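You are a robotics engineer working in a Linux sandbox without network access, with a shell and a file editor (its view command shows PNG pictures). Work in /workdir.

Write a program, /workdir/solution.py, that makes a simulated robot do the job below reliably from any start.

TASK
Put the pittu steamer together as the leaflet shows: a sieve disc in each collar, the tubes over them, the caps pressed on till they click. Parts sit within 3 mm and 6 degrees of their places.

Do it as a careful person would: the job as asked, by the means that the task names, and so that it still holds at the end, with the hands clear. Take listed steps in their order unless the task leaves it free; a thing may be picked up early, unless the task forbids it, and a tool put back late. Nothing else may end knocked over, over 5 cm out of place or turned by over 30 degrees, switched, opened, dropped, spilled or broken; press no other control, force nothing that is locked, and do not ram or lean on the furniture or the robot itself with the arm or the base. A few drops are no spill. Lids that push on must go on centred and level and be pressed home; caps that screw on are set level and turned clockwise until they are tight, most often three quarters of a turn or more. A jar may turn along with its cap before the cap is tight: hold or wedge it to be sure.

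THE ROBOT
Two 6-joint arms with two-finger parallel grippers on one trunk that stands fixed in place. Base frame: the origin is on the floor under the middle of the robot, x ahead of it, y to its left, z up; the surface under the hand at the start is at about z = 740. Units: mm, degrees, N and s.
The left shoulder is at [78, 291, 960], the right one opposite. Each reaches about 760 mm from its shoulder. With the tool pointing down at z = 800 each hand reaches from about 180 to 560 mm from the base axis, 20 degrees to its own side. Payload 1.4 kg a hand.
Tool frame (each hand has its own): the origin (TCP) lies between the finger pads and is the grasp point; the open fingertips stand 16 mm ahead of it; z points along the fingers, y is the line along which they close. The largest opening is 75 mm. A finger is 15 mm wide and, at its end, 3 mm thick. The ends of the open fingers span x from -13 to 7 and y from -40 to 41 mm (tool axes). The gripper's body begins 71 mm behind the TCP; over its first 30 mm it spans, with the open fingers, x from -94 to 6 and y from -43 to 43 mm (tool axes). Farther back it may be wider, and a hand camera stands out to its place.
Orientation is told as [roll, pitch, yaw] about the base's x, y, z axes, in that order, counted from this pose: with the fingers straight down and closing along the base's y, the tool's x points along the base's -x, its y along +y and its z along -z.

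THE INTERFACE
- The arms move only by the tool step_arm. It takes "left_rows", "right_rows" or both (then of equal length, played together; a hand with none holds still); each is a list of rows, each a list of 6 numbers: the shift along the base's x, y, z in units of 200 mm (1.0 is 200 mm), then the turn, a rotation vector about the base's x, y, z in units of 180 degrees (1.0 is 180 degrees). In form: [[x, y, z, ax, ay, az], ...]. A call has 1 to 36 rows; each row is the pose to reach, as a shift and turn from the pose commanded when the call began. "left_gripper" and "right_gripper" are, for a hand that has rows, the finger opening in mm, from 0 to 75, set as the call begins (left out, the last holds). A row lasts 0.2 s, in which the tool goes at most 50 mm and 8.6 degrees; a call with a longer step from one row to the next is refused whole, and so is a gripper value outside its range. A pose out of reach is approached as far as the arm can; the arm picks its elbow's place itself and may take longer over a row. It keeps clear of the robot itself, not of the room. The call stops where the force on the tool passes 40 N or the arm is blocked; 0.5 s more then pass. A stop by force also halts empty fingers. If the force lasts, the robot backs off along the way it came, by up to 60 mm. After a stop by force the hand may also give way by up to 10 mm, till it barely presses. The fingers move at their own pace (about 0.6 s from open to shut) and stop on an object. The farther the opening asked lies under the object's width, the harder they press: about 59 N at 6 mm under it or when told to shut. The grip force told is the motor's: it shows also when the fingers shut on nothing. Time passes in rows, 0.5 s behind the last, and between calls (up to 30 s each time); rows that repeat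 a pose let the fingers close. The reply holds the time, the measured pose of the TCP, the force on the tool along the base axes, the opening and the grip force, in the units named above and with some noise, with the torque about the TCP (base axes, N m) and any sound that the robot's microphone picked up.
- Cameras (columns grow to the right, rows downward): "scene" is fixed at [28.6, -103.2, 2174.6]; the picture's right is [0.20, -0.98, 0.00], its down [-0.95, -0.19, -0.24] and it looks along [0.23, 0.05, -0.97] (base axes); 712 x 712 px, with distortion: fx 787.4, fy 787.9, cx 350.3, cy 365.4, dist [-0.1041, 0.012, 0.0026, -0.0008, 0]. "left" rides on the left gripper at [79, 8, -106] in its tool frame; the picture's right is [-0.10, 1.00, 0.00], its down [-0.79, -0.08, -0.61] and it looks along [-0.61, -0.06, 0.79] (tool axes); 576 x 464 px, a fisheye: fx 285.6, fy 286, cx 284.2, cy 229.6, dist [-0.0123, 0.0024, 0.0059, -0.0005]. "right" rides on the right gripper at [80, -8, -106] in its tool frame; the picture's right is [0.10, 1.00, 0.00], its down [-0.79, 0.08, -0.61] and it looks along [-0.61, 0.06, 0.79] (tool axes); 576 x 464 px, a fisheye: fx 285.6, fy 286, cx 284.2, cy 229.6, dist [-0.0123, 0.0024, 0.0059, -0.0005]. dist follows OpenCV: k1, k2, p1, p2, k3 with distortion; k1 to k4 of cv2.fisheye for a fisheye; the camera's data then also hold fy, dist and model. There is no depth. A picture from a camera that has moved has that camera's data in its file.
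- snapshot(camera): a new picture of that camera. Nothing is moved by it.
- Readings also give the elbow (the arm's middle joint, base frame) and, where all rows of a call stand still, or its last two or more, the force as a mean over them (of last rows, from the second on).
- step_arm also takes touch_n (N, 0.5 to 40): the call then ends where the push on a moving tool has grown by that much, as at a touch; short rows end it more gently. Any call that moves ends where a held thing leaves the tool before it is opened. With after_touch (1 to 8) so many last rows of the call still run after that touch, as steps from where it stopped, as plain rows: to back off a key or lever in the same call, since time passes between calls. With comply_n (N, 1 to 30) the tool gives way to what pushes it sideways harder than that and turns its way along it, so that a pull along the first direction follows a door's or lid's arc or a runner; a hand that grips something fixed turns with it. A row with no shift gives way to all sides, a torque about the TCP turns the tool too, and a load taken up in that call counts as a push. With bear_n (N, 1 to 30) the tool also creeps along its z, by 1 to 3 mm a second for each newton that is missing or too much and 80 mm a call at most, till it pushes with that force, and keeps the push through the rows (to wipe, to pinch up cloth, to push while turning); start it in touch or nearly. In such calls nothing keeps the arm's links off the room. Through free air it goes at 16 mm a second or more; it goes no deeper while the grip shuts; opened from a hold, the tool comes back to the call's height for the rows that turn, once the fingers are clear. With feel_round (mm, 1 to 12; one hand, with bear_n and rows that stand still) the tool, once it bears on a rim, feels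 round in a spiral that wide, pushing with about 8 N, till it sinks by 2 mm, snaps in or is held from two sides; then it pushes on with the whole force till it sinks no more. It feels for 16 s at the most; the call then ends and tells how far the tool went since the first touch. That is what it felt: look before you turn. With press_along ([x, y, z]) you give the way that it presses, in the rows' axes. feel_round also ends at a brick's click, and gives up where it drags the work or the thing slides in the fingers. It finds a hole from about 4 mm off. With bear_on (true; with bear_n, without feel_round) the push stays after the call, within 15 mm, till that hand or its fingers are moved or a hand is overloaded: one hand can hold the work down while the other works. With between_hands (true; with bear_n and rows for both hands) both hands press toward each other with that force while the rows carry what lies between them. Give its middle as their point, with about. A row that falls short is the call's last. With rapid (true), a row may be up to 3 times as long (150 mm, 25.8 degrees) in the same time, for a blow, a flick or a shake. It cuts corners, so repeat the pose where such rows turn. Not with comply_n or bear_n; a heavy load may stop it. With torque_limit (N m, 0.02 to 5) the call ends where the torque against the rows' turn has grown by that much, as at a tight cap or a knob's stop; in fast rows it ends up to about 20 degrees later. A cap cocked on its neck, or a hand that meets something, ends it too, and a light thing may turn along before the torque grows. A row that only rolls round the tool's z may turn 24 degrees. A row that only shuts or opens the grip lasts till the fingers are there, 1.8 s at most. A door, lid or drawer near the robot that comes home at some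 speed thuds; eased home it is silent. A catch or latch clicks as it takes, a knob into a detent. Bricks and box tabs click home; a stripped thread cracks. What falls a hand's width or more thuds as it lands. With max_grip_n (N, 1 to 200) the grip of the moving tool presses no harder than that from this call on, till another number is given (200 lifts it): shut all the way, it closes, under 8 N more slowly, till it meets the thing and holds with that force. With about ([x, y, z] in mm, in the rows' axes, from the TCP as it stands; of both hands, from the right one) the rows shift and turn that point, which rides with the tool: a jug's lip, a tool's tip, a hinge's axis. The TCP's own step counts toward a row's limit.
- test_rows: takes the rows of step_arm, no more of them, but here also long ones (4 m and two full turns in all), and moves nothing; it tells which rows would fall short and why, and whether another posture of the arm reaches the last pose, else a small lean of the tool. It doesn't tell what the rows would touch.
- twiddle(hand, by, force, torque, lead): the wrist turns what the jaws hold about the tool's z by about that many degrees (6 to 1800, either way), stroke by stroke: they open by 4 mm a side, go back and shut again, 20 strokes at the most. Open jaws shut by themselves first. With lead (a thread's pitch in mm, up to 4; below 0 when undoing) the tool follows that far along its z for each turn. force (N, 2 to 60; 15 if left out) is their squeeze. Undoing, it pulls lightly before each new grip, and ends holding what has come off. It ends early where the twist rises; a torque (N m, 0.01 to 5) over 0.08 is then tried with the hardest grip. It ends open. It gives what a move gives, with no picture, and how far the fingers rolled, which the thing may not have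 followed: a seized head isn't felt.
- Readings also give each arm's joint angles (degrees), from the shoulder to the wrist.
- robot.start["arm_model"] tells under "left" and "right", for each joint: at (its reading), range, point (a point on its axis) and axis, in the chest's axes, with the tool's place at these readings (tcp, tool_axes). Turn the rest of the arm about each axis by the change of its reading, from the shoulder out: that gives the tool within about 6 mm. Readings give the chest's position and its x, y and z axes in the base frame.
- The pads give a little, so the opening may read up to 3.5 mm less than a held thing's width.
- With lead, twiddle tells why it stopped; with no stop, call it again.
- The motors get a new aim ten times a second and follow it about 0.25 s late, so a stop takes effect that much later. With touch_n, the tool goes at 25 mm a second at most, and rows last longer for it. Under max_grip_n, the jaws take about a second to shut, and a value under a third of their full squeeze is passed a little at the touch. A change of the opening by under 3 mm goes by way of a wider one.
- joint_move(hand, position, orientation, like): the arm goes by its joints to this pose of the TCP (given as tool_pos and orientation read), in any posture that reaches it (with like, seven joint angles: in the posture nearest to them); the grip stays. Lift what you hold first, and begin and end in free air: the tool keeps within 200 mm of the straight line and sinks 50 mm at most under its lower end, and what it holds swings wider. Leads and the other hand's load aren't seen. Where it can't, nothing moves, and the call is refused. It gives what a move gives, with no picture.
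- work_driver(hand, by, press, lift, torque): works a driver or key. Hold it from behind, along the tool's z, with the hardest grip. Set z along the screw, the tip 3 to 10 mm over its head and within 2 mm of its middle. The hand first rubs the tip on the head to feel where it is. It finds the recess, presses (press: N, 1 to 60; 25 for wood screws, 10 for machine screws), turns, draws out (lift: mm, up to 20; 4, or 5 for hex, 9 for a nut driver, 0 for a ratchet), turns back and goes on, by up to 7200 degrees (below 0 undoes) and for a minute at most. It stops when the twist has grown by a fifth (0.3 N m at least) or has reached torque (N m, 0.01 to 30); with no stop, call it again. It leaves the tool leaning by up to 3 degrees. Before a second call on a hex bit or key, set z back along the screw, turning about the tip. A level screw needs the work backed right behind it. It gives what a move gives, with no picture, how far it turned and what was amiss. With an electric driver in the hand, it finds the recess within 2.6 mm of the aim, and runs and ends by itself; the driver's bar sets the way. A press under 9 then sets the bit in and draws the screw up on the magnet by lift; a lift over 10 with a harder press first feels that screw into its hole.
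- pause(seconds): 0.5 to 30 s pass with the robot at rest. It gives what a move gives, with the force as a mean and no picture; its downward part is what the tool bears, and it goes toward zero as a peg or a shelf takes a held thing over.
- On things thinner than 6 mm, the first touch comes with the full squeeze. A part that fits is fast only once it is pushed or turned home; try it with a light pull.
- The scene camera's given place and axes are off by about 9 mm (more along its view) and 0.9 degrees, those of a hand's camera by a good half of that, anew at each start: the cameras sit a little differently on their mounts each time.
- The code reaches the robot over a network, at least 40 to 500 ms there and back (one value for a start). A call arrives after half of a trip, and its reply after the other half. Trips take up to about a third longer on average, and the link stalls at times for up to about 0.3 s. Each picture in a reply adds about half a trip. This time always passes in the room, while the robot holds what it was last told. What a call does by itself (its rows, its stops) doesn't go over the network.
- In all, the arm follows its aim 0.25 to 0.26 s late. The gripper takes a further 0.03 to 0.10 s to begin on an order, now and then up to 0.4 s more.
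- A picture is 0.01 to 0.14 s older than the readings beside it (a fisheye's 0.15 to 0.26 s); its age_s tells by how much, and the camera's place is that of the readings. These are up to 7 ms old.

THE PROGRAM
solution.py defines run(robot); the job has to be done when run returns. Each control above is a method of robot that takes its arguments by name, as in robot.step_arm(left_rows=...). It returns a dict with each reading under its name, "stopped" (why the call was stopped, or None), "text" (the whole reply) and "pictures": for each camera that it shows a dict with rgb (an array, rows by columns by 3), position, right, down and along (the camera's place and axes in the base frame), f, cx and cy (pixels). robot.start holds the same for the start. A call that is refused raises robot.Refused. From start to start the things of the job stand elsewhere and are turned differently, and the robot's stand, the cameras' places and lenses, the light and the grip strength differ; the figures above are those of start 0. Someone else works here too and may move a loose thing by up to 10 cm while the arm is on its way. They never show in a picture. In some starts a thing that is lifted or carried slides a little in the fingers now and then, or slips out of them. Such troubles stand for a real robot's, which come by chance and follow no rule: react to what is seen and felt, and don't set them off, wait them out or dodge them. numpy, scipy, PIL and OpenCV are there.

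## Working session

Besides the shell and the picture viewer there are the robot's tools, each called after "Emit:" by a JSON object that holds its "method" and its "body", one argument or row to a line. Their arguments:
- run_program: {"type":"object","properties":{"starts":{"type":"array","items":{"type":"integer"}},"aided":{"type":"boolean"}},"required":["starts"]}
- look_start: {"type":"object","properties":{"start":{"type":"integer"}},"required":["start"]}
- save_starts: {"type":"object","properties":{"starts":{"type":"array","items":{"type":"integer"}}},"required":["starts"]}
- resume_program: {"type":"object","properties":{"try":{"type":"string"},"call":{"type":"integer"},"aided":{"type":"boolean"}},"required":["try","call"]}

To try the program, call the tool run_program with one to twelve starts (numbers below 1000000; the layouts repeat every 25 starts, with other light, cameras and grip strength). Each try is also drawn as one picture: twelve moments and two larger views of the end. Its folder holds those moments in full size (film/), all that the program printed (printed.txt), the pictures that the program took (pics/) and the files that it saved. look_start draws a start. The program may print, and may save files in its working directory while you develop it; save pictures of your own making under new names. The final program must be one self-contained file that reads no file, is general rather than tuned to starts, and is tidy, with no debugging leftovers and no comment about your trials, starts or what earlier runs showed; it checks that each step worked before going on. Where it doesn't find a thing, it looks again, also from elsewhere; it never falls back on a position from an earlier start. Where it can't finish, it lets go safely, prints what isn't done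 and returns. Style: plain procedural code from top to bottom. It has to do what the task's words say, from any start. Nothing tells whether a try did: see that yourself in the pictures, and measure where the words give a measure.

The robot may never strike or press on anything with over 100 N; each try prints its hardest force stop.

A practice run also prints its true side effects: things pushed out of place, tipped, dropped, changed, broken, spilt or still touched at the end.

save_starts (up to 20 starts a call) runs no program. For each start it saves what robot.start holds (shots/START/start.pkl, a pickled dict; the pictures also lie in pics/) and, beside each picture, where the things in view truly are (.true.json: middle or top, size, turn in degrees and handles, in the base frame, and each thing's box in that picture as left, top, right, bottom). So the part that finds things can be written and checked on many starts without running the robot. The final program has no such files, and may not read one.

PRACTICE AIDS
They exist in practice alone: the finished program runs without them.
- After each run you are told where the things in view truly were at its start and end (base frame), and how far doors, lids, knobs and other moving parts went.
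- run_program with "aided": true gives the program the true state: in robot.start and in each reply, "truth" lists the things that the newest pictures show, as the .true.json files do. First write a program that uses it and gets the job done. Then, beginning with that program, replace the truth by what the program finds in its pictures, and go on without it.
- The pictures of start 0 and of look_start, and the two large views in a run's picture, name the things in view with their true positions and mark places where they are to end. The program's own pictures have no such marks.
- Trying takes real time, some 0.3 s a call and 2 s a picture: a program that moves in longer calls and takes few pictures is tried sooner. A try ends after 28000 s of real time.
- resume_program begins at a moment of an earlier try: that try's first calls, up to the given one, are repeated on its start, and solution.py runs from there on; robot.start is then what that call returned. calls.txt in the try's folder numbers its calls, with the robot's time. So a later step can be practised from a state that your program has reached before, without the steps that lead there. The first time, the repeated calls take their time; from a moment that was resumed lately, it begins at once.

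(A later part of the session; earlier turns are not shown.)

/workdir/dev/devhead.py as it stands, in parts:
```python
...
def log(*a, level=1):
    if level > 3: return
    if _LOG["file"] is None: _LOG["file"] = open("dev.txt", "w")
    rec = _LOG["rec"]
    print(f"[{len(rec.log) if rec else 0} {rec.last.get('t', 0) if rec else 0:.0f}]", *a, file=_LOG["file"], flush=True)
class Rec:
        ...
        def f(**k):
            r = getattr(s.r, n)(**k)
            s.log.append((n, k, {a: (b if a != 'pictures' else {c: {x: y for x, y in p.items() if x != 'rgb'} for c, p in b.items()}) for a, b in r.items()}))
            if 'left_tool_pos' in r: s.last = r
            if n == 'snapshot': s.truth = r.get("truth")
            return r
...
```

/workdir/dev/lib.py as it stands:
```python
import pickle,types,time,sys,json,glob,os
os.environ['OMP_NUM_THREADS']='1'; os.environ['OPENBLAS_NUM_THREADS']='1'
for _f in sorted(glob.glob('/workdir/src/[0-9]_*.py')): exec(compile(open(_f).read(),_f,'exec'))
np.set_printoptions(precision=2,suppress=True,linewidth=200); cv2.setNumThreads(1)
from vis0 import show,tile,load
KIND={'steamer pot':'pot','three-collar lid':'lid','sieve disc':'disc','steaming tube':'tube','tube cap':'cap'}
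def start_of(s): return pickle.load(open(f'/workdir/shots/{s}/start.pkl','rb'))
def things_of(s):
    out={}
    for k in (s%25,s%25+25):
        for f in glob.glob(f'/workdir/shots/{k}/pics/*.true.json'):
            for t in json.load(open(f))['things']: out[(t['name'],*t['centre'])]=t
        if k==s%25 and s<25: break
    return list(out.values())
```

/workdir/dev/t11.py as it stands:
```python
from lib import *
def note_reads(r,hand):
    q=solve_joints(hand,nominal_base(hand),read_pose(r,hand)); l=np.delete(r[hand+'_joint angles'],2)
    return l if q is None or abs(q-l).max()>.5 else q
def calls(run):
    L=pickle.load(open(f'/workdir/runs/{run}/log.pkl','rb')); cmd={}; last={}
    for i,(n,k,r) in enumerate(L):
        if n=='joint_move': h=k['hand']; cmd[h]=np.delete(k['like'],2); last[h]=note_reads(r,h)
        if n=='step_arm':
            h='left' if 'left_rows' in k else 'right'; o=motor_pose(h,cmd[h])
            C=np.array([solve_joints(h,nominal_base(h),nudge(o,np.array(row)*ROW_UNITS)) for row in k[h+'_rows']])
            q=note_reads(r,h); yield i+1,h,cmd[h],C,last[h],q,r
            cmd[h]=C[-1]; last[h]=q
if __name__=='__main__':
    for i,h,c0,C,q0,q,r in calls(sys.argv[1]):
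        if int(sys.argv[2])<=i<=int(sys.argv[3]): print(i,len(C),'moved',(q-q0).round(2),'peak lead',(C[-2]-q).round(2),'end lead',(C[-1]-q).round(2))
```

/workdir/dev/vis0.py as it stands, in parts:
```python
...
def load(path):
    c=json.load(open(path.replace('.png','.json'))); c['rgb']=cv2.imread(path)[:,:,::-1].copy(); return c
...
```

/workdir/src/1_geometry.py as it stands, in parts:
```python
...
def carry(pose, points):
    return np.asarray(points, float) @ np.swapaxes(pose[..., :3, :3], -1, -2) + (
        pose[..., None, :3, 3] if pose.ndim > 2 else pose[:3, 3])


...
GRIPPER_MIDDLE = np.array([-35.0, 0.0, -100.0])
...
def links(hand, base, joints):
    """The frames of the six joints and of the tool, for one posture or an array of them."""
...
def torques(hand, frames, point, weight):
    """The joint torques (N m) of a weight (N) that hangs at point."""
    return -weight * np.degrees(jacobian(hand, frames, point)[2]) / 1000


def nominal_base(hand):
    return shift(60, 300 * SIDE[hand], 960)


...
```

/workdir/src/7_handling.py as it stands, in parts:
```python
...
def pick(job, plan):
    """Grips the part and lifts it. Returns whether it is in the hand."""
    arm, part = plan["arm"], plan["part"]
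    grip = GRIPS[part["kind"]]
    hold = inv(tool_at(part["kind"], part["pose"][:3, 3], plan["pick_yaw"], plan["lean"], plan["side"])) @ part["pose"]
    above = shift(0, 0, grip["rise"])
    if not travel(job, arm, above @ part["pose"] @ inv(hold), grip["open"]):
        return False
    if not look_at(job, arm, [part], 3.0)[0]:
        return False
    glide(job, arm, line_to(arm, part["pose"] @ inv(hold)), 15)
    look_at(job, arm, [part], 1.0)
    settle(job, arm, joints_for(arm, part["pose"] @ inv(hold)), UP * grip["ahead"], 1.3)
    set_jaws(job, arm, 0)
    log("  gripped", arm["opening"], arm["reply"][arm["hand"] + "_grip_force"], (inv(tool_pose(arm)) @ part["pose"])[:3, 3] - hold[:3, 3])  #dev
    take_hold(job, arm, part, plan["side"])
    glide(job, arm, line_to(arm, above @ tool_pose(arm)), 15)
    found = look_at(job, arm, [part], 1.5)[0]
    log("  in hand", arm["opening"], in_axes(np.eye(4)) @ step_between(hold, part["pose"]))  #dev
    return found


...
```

```bash
cd /workdir && cut -d']' -f2- runs/011_start17/dev.txt | cut -c1-110
```

```text
   glide l 31 push [ 1.  1. -1. -1. -1.  1.] miss [-0.29 -0.47 -0.03  0.31  0.04 -0.07]
   glide l 4 push [ 1.   1.   0.4 -1.  -0.5  0.9] miss [ 0.   -0.33  0.22 -0.45  0.05 -0.07]
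 noop moved [ 0.    0.07  0.24  0.19 -0.07 -0.07] lead [-0.   -0.07 -0.24 -0.19  0.07  0.07]
 noop moved [ 0.   -0.01  0.04 -0.03  0.    0.  ] lead [-0.   -0.07 -0.27 -0.16  0.07  0.07]
 noop moved [ 0.01 -0.04  0.09 -0.05  0.    0.  ] lead [-0.01 -0.03 -0.37 -0.11  0.07  0.07]
 in moved [-0.02 -0.07  0.3  -0.13 -0.02 -0.02] lead [ 0.01  1.25 -0.17  0.82  0.08  0.08]
 out moved [ 0.11 -0.04 -0.48  0.02  0.08  0.08] lead [-0.1   0.09 -0.19  0.    0.01  0.  ]
 in moved [-0.1   0.93 -0.69  0.66 -0.08 -0.07] lead [0.01 0.36 1.   0.14 0.09 0.07]
 out moved [ 0.01  0.02 -0.41  0.1   0.12  0.01] lead [-0.01 -0.86  0.91 -0.76 -0.03  0.06]
 in moved [-0.07  0.12 -0.07  0.05  0.01  0.02] lead [ 0.06  0.22  1.48 -0.   -0.04  0.04]
 out moved [ 0.06 -0.09  0.03 -0.05  0.04  0.05] lead [ 0.   -0.89  0.95 -0.76 -0.07 -0.01]
 in moved [-0.08  0.1  -0.06  0.06 -0.04 -0.06] lead [ 0.08  0.2   1.51 -0.02 -0.03  0.05]
 out moved [ 0.09 -0.22  0.32 -0.2   0.05  0.08] lead [-0.02 -0.77  0.69 -0.62 -0.08 -0.03]
 stair1 moved [-0.04  0.18 -0.13  0.04 -0.12 -0.03] lead [ 0.04  0.62  0.13 -0.04  0.12  0.03]
 stair1 moved [-0.03 -0.02  0.46  0.06 -0.03 -0.01] lead [ 0.06  0.84 -0.33 -0.11  0.15  0.04]
 stair1 moved [ 0.11 -0.08  0.25 -0.17  0.11  0.01] lead [-0.05  1.11 -0.58  0.06  0.05  0.03]
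 stair1 moved [-0.07  0.16 -0.27  0.21 -0.04 -0.06] lead [ 0.02  1.15 -0.3  -0.15  0.09  0.09]
 stair1 moved [ 0.    0.05 -0.1   0.04  0.    0.  ] lead [ 0.01  1.3  -0.21 -0.19  0.08  0.08]
 stair1 moved [ 0.06 -0.09  0.24 -0.16  0.03  0.05] lead [-0.05  1.59 -0.45 -0.03  0.05  0.03]
 stair1 moved [-0.04 -0.    0.05 -0.05 -0.02 -0.04] lead [-0.01  1.79 -0.5   0.01  0.07  0.06]
 stair1 moved [ 0.05 -0.04  0.72 -0.08 -0.04 -0.03] lead [-0.06  2.03 -1.23  0.09  0.12  0.09]
 stair1 moved [ 0.01  0.39 -0.5   0.31  0.1   0.01] lead [-0.07  1.84 -0.73 -0.22  0.02  0.08]
 stair1 moved [-0.01  0.34  0.35 -0.19 -0.02 -0.  ] lead [-0.06  1.7  -1.08 -0.03  0.04  0.08]
 stair1 moved [-0.01  0.03 -0.03 -0.   -0.   -0.  ] lead [-0.05  1.87 -1.05 -0.02  0.05  0.09]
 stair1 moved [-0.01  0.85 -0.3   0.15 -0.03  0.  ] lead [-0.04  1.22 -0.75 -0.18  0.08  0.09]
 stair1 moved [ 0.05 -0.25  0.22 -0.17  0.03  0.04] lead [-0.05 -0.55 -0.22  0.17 -0.03 -0.04]
 stair1 moved [ 0.    0.07 -0.19  0.12  0.    0.  ] lead [-0.06 -0.82 -0.02  0.04 -0.03 -0.05]
 stair1 moved [-0.08 -0.16  0.23 -0.17 -0.14 -0.07] lead [ 0.02 -0.86 -0.25  0.21  0.1   0.03]
 stair1 moved [-0.01  0.02 -0.08  0.06  0.05  0.08] lead [ 0.03 -1.08 -0.17  0.16  0.06 -0.05]
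 stair1 moved [-0.02 -0.03  0.04 -0.   -0.01 -0.02] lead [ 0.05 -1.25 -0.21  0.16  0.07 -0.04]
 stair1 moved [ 0.05  0.08 -0.19  0.12  0.08 -0.04] lead [-0.   -1.53 -0.02  0.04 -0.01  0.  ]
 stair1 moved [-0.03 -0.03  0.02 -0.    0.04  0.06] lead [ 0.02 -1.7  -0.04  0.04 -0.05 -0.06]
 stair1 moved [ 0.01 -0.1   0.17 -0.07 -0.05 -0.08] lead [ 0.02 -1.8  -0.21  0.11 -0.    0.02]
 stair1 moved [ 0.01 -0.03  0.03  0.    0.    0.  ] lead [ 0.01 -1.98 -0.24  0.11 -0.01  0.01]
 stair1 moved [-0.02 -0.47  0.47 -0.01  0.04  0.07] lead [ 0.03 -1.71 -0.71  0.12 -0.05 -0.06]
 stair1 moved [ 0.01 -0.03  0.06 -0.03  0.    0.  ] lead [ 0.02 -1.88 -0.77  0.15 -0.05 -0.06]
 stair1 moved [ 0.02 -0.   -0.09  0.09 -0.04 -0.07] lead [-0.   -2.08 -0.68  0.05 -0.01  0.  ]
 ease moved [ 0.04  0.05  0.67 -0.12 -0.    0.04] lead [-0.04 -0.05 -0.67  0.12  0.   -0.04]
 stair3 moved [ 0.02  0.07  0.47  0.17 -0.06 -0.06] lead [-0.02 -0.07 -0.47  0.43  0.06  0.06]
 stair3 moved [0. 0. 0. 0. 0. 0.] lead [-0.02 -0.07 -0.47  0.58  0.06  0.06]
 stair3 moved [-0.   -0.06  0.12 -0.07 -0.   -0.  ] lead [-0.02 -0.01 -0.59  0.8   0.06  0.06]
 stair3 moved [ 0.09 -0.01  0.08 -0.07  0.1  -0.01] lead [-0.11 -0.01 -0.67  1.02 -0.03  0.07]
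 stair3 moved [-0.02  0.03 -0.1   0.07  0.04  0.07] lead [-0.08 -0.03 -0.57  1.1  -0.07  0.  ]
 stair3 moved [-0.13  0.04 -0.04  0.11 -0.12 -0.02] lead [ 0.04 -0.07 -0.52  1.14  0.05  0.02]
 stair3 moved [ 0.    0.   -0.03  0.03  0.    0.  ] lead [ 0.04 -0.07 -0.49  1.27  0.05  0.02]
 stair3 moved [ 0.01  0.   -0.05  0.05 -0.04 -0.08] lead [ 0.03 -0.08 -0.44  1.37  0.09  0.1 ]
 stair3 moved [ 0.06 -0.02  0.03  0.39  0.12  0.06] lead [-0.03 -0.06 -0.47  1.13 -0.02  0.04]
 stair3 moved [ 0.    0.   -0.03  0.03  0.    0.  ] lead [-0.03 -0.06 -0.44  1.25 -0.02  0.04]
 stair3 moved [0. 0. 0. 0. 0. 0.] lead [-0.03 -0.06 -0.44  1.4  -0.02  0.04]
 stair3 moved [-0.02  0.03 -0.01  0.48 -0.03 -0.01] lead [-0.   -0.09 -0.43  1.07  0.    0.05]
 stair3 moved [-0.02 -0.05  0.08 -0.12 -0.   -0.02] lead [ 0.02  0.05 -0.08 -0.48  0.    0.02]
 stair3 moved [ 0.04  0.02  0.02 -0.04  0.02  0.03] lead [-0.02  0.04 -0.09 -0.59 -0.01 -0.02]
 stair3 moved [ 0.06  0.01 -0.07  0.06 -0.02 -0.04] lead [-0.08  0.03 -0.03 -0.8   0.01  0.02]
 stair3 moved [-0.04 -0.03 -0.08 -0.1   0.04  0.05] lead [-0.04  0.05  0.05 -0.85 -0.03 -0.03]
 stair3 moved [-0.01  0.04 -0.09  0.05 -0.   -0.01] lead [-0.04  0.02  0.14 -1.05 -0.03 -0.03]
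 stair3 moved [-0.02 -0.01 -0.01 -0.07 -0.01 -0.02] lead [-0.01  0.03  0.15 -1.13 -0.02 -0.01]
 stair3 moved [-0.06  0.01  0.   -0.02 -0.08  0.04] lead [ 0.04  0.02  0.15 -1.26  0.06 -0.04]
 stair3 moved [ 0.02 -0.01  0.02 -0.01  0.01  0.01] lead [ 0.03  0.03  0.12 -1.4   0.05 -0.06]
 stair3 moved [ 0.06  0.07 -0.17 -0.29  0.09 -0.04] lead [-0.03 -0.04  0.3  -1.26 -0.04 -0.01]
 stair3 moved [-0.07 -0.04  0.1  -0.36 -0.08  0.02] lead [ 0.04  0.    0.2  -1.05  0.03 -0.03]
 stair3 moved [ 0.03 -0.03  0.08 -0.05  0.01  0.03] lead [ 0.01  0.04  0.12 -1.15  0.02 -0.06]
 stair3 moved [ 0.01 -0.06  0.05 -0.19  0.01  0.01] lead [-0.01  0.09  0.07 -1.11  0.01 -0.07]
 ease moved [-0.01  0.07 -0.11  0.15 -0.05 -0.09] lead [ 0.01 -0.07  0.11 -0.15  0.05  0.09]
 ramp1 moved [ 0.06  3.59  0.07 -0.16  0.07  0.03] lead [-0.05  0.83  0.04  0.02 -0.01  0.07]
 ramp1 moved [-0.11 -1.34  0.17 -0.03 -0.07 -0.03] lead [ 0.06 -2.33 -0.13  0.05  0.05  0.1 ]
 ramp4 moved [ 0.13  0.43 -0.02  0.09  0.1   0.04] lead [-0.07  1.75 -0.11 -0.04 -0.04  0.06]
 ramp4 moved [-0.03 -0.62  0.08  0.04 -0.05  0.06] lead [-0.05 -2.13 -0.19 -0.08  0.01  0.  ]
 ramp12 moved [-0.04  0.82  0.01 -0.02  0.01 -0.12] lead [-0.    1.55 -0.2  -0.06 -0.    0.12]
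 ramp12 moved [ 0.01 -0.31  0.02 -0.02 -0.04  0.1 ] lead [-0.01 -2.64 -0.22 -0.04  0.04  0.03]
 ramp1 moved [ 0.06  0.29  0.49  0.12  0.05 -0.02] lead [-0.07  1.56 -0.71 -0.16 -0.01  0.05]
 ramp1 moved [ 0.05 -0.37 -0.56 -0.17  0.06  0.03] lead [-0.12 -2.57 -0.15  0.02 -0.07  0.02]
 ramp4 moved [-0.04  0.33 -0.21  0.09 -0.02 -0.03] lead [-0.08  1.6   0.06 -0.07 -0.05  0.05]
 ramp4 moved [ 0.01 -0.39  0.24 -0.15  0.02  0.01] lead [-0.1  -2.51 -0.18  0.08 -0.06  0.04]
 ramp12 moved [-0.01  0.15  0.55  0.1  -0.03  0.01] lead [-0.09  1.84 -0.73 -0.02 -0.03  0.04]
 ramp12 moved [-0.12 -0.26 -0.38  0.04 -0.09 -0.03] lead [ 0.03 -2.4  -0.35 -0.06  0.05  0.06]
 ramp1 moved [ 0.14  0.14  0.2  -0.13  0.11  0.04] lead [-0.11  1.96 -0.54  0.07 -0.05  0.03]
 ramp1 moved [-0.14 -0.23 -0.25  0.18 -0.11 -0.04] lead [ 0.03 -2.31 -0.29 -0.11  0.05  0.07]
 ramp4 moved [-0.    0.9   0.12 -0.12  0.07  0.01] lead [ 0.04  1.3  -0.42  0.01 -0.01  0.06]
 ramp4 moved [ 0.02 -0.97 -0.08  0.05 -0.06  0.  ] lead [ 0.02 -2.23 -0.34 -0.03  0.04  0.06]
 ramp12 moved [ 0.07  0.85 -0.03  0.08  0.06 -0.01] lead [-0.05  1.41 -0.31 -0.11 -0.01  0.07]
 ramp12 moved [-0.02 -0.66  0.14 -0.09 -0.05  0.06] lead [-0.03 -2.43 -0.45 -0.02  0.03  0.01]
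 cpu 1.90243583
```

```bash
cd /workdir/dev && cat > t13.py <<'E'
from t11 import *
for i,h,c0,C,q0,q,r in calls('011_start17'):
    if i>42: break
    p=np.array(r['left_tool_pos']); f=np.array(r['left_ft_force']); u=np.array([np.cos(np.radians(30)),-np.sin(np.radians(30)),0])
    print(i,round(r['t'],1),'cmd',C[-1][1:4].round(2),'listed',r['left_joint angles'][1],r['left_joint angles'][3:5],'r,z',round(np.hypot(p[0]-60,p[1]-300),1),p[2],'F',round(f@u,1),f[2],'T',r['left_wrist_torque'][1],r['left_elbow'])
E
python t13.py
```

```text
3 10.9 cmd [42.8 46.4 54.2] listed 42.5 [46.6, 54.5] r,z 549.6 999.2 F -1.2 0.6 T 0.02 [233.1, 198.8, 1155.6]
4 13.5 cmd [47.  46.5 54.2] listed 46.7 [46.7, 53.9] r,z 553.0 960.4 F 3.1 2.4 T 0.0 [242.1, 192.0, 1141.9]
5 15.0 cmd [46.7 46.8 53.8] listed 46.6 [47.2, 53.9] r,z 551.5 958.0 F 6.3 2.5 T 0.09 [242.1, 192.0, 1141.9]
6 16.5 cmd [46.7 46.8 53.8] listed 46.6 [47.3, 53.9] r,z 551.5 957.9 F 7.0 2.0 T 0.11 [242.1, 192.0, 1141.9]
7 18.0 cmd [46.7 46.8 53.8] listed 46.6 [47.3, 53.9] r,z 551.4 957.8 F 7.5 2.6 T 0.08 [242.1, 192.0, 1141.9]
8 19.5 cmd [47.9 47.3 54.6] listed 46.7 [47.3, 53.9] r,z 550.9 956.9 F 1.7 2.7 T -0.01 [242.1, 192.0, 1141.9]
9 21.1 cmd [46.7 46.8 53.8] listed 46.6 [46.9, 53.9] r,z 552.4 960.1 F -11.4 -4.3 T -0.05 [242.1, 192.0, 1141.9]
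10 22.6 cmd [47.9 47.3 54.6] listed 47.6 [46.2, 54.6] r,z 551.9 954.5 F -16.1 -5.1 T -0.15 [247.9, 193.2, 1138.8]
11 24.1 cmd [46.7 46.8 53.8] listed 47.5 [46.0, 54.5] r,z 552.8 956.6 F -7.5 -2.8 T -0.02 [247.9, 193.2, 1138.8]
12 25.6 cmd [47.9 47.3 54.6] listed 47.6 [45.9, 54.6] r,z 552.9 955.8 F 3.1 3.2 T -0.02 [247.9, 193.2, 1138.8]
13 27.1 cmd [46.7 46.8 53.8] listed 47.5 [46.0, 54.5] r,z 552.9 956.5 F 1.5 -0.1 T 0.01 [247.9, 193.2, 1138.8]
14 28.6 cmd [47.9 47.3 54.6] listed 47.6 [46.0, 54.6] r,z 552.9 955.8 F 0.7 1.5 T -0.04 [247.9, 193.2, 1138.8]
15 30.1 cmd [46.7 46.8 53.8] listed 47.5 [46.0, 54.5] r,z 552.7 956.3 F 0.6 -0.5 T 0.0 [247.9, 193.2, 1138.8]
16 31.4 cmd [48.2 46.1 54.5] listed 47.6 [46.0, 54.5] r,z 552.9 955.3 F -7.0 -1.7 T 0.0 [247.9, 193.2, 1138.8]
17 32.8 cmd [48.4 46.1 54.5] listed 47.6 [46.5, 54.5] r,z 551.2 952.7 F 6.1 3.6 T 0.11 [247.9, 193.2, 1138.8]
18 34.1 cmd [48.6 46.1 54.5] listed 47.6 [46.5, 54.5] r,z 551.1 952.2 F -2.7 -0.5 T 0.11 [247.9, 193.2, 1138.8]
19 35.4 cmd [48.8 46.1 54.5] listed 47.6 [46.5, 54.5] r,z 551.1 952.0 F -3.9 0.5 T 0.04 [247.9, 193.2, 1138.8]
20 36.7 cmd [49.  46.1 54.5] listed 47.7 [46.5, 54.5] r,z 551.2 952.0 F -1.4 1.4 T 0.08 [247.9, 193.2, 1138.8]
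21 38.0 cmd [49.2 46.1 54.5] listed 47.7 [46.5, 54.5] r,z 551.1 951.6 F -6.0 -0.2 T 0.02 [247.9, 193.2, 1138.8]
22 39.4 cmd [49.4 46.1 54.5] listed 47.7 [46.5, 54.5] r,z 551.1 951.4 F 1.2 3.4 T 0.11 [247.9, 193.2, 1138.8]
23 40.7 cmd [49.6 46.1 54.5] listed 47.7 [47.1, 54.5] r,z 549.0 947.7 F -8.4 -1.3 T 0.05 [247.9, 193.2, 1138.8]
24 42.0 cmd [49.8 46.1 54.5] listed 47.9 [47.1, 54.5] r,z 549.4 946.5 F -10.0 -1.7 T 0.02 [246.9, 192.4, 1140.6]
25 43.3 cmd [50.  46.1 54.5] listed 48.4 [47.1, 54.5] r,z 548.9 941.6 F -13.1 -3.4 T -0.01 [249.0, 191.8, 1134.7]
26 44.6 cmd [50.2 46.1 54.5] listed 48.4 [47.1, 54.5] r,z 549.0 941.5 F -8.0 -1.4 T 0.07 [249.0, 191.8, 1134.7]
27 45.9 cmd [50.4 46.1 54.5] listed 49.1 [47.1, 54.5] r,z 549.1 935.2 F -15.4 -3.3 T 0.0 [250.0, 189.4, 1132.7]
28 47.2 cmd [48.4 46.9 54.6] listed 49.0 [47.0, 54.5] r,z 549.1 936.5 F -5.3 -2.8 T -0.06 [251.6, 188.0, 1135.3]
29 48.6 cmd [48.2 46.9 54.6] listed 49.0 [46.9, 54.5] r,z 549.2 936.8 F -2.5 -1.1 T -0.07 [251.6, 188.0, 1135.3]
30 50.0 cmd [48.  46.9 54.6] listed 49.0 [46.9, 54.5] r,z 549.2 937.2 F 6.5 0.8 T -0.01 [249.2, 189.7, 1134.7]
31 51.3 cmd [47.8 46.9 54.6] listed 49.0 [46.9, 54.5] r,z 549.2 937.4 F 6.1 0.4 T -0.01 [249.2, 189.7, 1134.7]
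32 52.6 cmd [47.6 46.9 54.6] listed 48.9 [46.9, 54.6] r,z 549.1 937.5 F 0.7 -2.4 T -0.06 [249.2, 189.7, 1134.7]
33 54.0 cmd [47.4 46.9 54.6] listed 48.9 [46.9, 54.6] r,z 549.3 937.7 F 3.5 -0.4 T -0.03 [249.2, 189.7, 1134.7]
34 55.3 cmd [47.2 46.9 54.6] listed 48.9 [46.9, 54.6] r,z 549.2 937.8 F 16.4 2.2 T 0.04 [249.5, 187.9, 1134.8]
35 56.6 cmd [47.  46.9 54.6] listed 48.9 [47.0, 54.6] r,z 548.9 937.8 F 12.2 1.9 T 0.03 [249.5, 187.9, 1134.8]
36 57.9 cmd [46.8 46.9 54.6] listed 48.8 [47.0, 54.6] r,z 548.9 937.9 F 8.8 0.6 T 0.0 [249.5, 187.9, 1134.8]
37 59.2 cmd [46.6 46.9 54.6] listed 48.4 [47.5, 54.6] r,z 547.5 939.5 F 16.2 3.4 T 0.13 [250.5, 193.0, 1132.7]
38 60.5 cmd [46.4 46.9 54.6] listed 48.3 [47.5, 54.5] r,z 547.4 939.5 F 7.8 -0.2 T 0.02 [247.1, 196.6, 1135.3]
39 61.8 cmd [46.2 46.9 54.6] listed 48.3 [47.6, 54.6] r,z 547.3 939.9 F 6.0 -1.2 T 0.01 [248.9, 189.6, 1136.5]
40 63.4 cmd [48.3 47.5 54.6] listed 48.4 [48.1, 54.5] r,z 545.5 935.8 F 8.7 3.2 T 0.1 [250.4, 191.5, 1136.6]
41 64.7 cmd [48.3 48.2 55.1] listed 48.4 [48.7, 54.6] r,z 543.1 932.3 F 7.7 1.7 T 0.05 [250.4, 191.5, 1136.6]
42 66.0 cmd [48.3 48.2 55.2] listed 48.4 [48.7, 54.6] r,z 543.1 932.3 F 8.9 3.4 T 0.03 [250.4, 191.5, 1136.6]
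```

```bash
cd /workdir/dev && cat > t14.py <<'E'
from t11 import *
def grav(h,q):
    fr=links(h,nominal_base(h),q); t=np.zeros(6)
    for k,p,w,n in ((1,(0,0,140),12,2),(2,(130,0,50),10,3),(3,(0,0,-50),5,4),(6,GRIPPER_MIDDLE,7,6)):
        t[:n]+=torques(h,fr,carry(fr[k],p),w)[:n]
    return t
rows=[]
for run in sys.argv[1:]:
    for i,h,c0,C,q0,q,r in calls(run):
        if len(C)<8 or r[h+'_grip_force']>5 or r['stopped']: continue
        if abs(C[-1]-q).max()>2.5: continue
        s=np.sign(np.round(C[-2]-C[-1],1)); ok=(abs(q-q0)>2)&(np.sign(q-q0)==s)
        rows.append((run+h,s*ok,C[-2]-q,grav(h,q),q-q0))
for j in range(6):
    R=[r for r in rows if r[1][j]]; s=np.array([r[1][j] for r in R]); y=np.array([r[2][j] for r in R]); g=np.array([r[3][j] for r in R])
    A=np.c_[np.ones(len(s)),g,s,s*abs(g)]; x=np.linalg.lstsq(A,y,rcond=None)[0]; e=y-A@x
    print('J',j+1,len(s),'droop0,droop/Nm,fr0,fr/Nm',x.round(3),'rms',e.std().round(2),'g range',g.min().round(2),g.max().round(2),'plain rms',(y-A[:,[0,2]]@np.linalg.lstsq(A[:,[0,2]],y,rcond=None)[0]).std().round(2))
    print('   ',' '.join(f"{k[4:].replace('start','')[:-3]}:{np.mean((e*s)[[r[0]==k for r in R]]):.2f}/{np.mean(e[[r[0]==k for r in R]]):.2f}" for k in sorted({r[0] for r in R})))
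E
python t14.py 009_start0 009_start3 010_start3 010_start12 010_start13 010_start17
```

```text
J 1 55 droop0,droop/Nm,fr0,fr/Nm [-0.   0.   0.5  0. ] rms 0.16 g range 0.0 0.0 plain rms 0.16
    0l:0.10/-0.04 0ri:-0.03/-0.04 3l:-0.00/-0.07 3ri:0.04/0.02 12l:0.09/-0.04 12ri:0.01/0.03 13l:-0.11/0.05 13ri:-0.16/0.14 17l:0.13/-0.02 17ri:-0.06/-0.00 3l:-0.16/0.04 3ri:0.17/-0.10
J 2 67 droop0,droop/Nm,fr0,fr/Nm [-0.1 -0.   0.6  0.1] rms 0.15 g range 1.31 10.92 plain rms 0.33
    0l:-0.03/-0.02 0ri:-0.04/0.03 3l:0.08/0.09 3ri:0.06/-0.03 12l:-0.10/-0.06 12ri:0.03/-0.12 13l:-0.02/0.06 13ri:-0.15/-0.10 17l:0.01/-0.03 17ri:0.00/-0.01 3l:0.05/0.00 3ri:0.11/0.07
J 3 86 droop0,droop/Nm,fr0,fr/Nm [ 0.6 -0.1 -0.1  0.2] rms 0.31 g range 3.35 5.02 plain rms 0.31
    0l:0.11/-0.09 0ri:0.07/-0.05 3l:-0.09/0.02 3ri:0.06/-0.05 12l:0.11/-0.24 12ri:-0.04/0.18 13l:-0.12/-0.03 13ri:-0.17/0.12 17l:0.10/0.08 17ri:0.19/0.07 3l:-0.21/0.15 3ri:0.05/-0.04
J 4 82 droop0,droop/Nm,fr0,fr/Nm [-0.2  0.4  1.   0.8] rms 0.22 g range 0.05 0.61 plain rms 0.23
    0l:-0.24/0.22 0ri:-0.02/0.04 3l:0.01/0.04 3ri:0.01/0.02 12l:0.06/0.03 12ri:0.12/-0.10 13l:-0.07/0.01 13ri:0.12/0.05 17l:0.06/-0.08 17ri:0.11/0.00 3l:-0.02/-0.11 3ri:-0.03/-0.05
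J 5 49 droop0,droop/Nm,fr0,fr/Nm [-0.   0.8  1.   1.9] rms 0.13 g range -0.08 0.05 plain rms 0.13
    0l:-0.14/-0.01 0ri:0.06/-0.01 3l:0.04/0.00 3ri:0.06/0.09 12l:-0.01/-0.09 12ri:0.01/0.06 13l:-0.06/-0.07 13ri:-0.09/0.06 17l:-0.00/-0.05 17ri:-0.03/-0.03 3l:0.08/0.11 3ri:0.16/0.06
J 6 55 droop0,droop/Nm,fr0,fr/Nm [-0.1  4.6  0.9 -2.6] rms 0.18 g range -0.0 0.0 plain rms 0.18
    0l:-0.12/-0.01 0ri:-0.04/-0.08 3l:-0.05/-0.06 3ri:-0.02/0.01 12l:-0.08/-0.04 12ri:0.08/0.11 13l:0.14/-0.07 13ri:0.01/0.15 17l:0.09/0.06 17ri:0.05/-0.09 3l:-0.09/0.03 3ri:-0.01/-0.02
```

```bash
cd /workdir && tail -6 runs/010_start17/dev.txt | cut -c1-250; python - <<'E'
import pickle
L=pickle.load(open('runs/010_start17/log.pkl','rb'))
for i in (92,93):
    if i<len(L): n,k,r=L[i]; print(n,r['text'][:420], r['text'][-300:])
E
tail -3 runs/010_start17/calls.txt | cut -c1-300
```

```text
[92 231] PLAN tube {'cost': np.float64(45.6), 'arm': 'left', 'part': None, 'seat': None, 'lean': 45, 'side': 0, 'pick_yaw': np.float64(-64.6), 'place_yaw': np.float64(-41.0)}
[92 231]   route 2 905 21 25
[93 237]   glide l 15 push [ 1.   1.   1.  -1.  -0.4  1. ] miss [ -3.09   1.42 -12.65  15.71  -0.56  -0.22]
[93 237] joint_move refused it found no way there; nothing moved
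[93 237] pick failed
[93 237] cpu 26.468308015
step_arm t: 236.8
left_tool_pos: [343.6, -231.0, 934.2]
left_orientation: [-5.0, -41.6, -57.9]
left_ft_force: [8.5, -13.9, 3.0]
left_wrist_torque: [0.21, -0.05, 0.0]
left_gripper_width: 75.0
left_grip_force: 0.2
left_joint angles: [60.9, 50.2, 0.0, 50.5, 37.5, 87.1, 2.3]
left_elbow: [166.7, 104.4, 1128.2]
left hand out of reach, approached as far as the arm can: row 9 (row 9: the arm would meet the other arm; short by 4.0 mm  ipper_width: 74.9
right_grip_force: 0.1
right_joint angles: [4.7, -22.8, 0.0, 105.0, 79.3, 89.5, -3.1]
right_elbow: [-22.6, -306.6, 1206.3]
left joints allow a turn about the tool's z of: [0.0, -110.0]
chest position: [0.1, -0.2, 960.1]
chest axes: [[1.0, 0.0, 0.0], [0.0, 1.0, 0.0], [0.0, 0.0, 1.0]]
91 231.3 s step_arm
92 231.7 s snapshot
93 236.8 s step_arm
```

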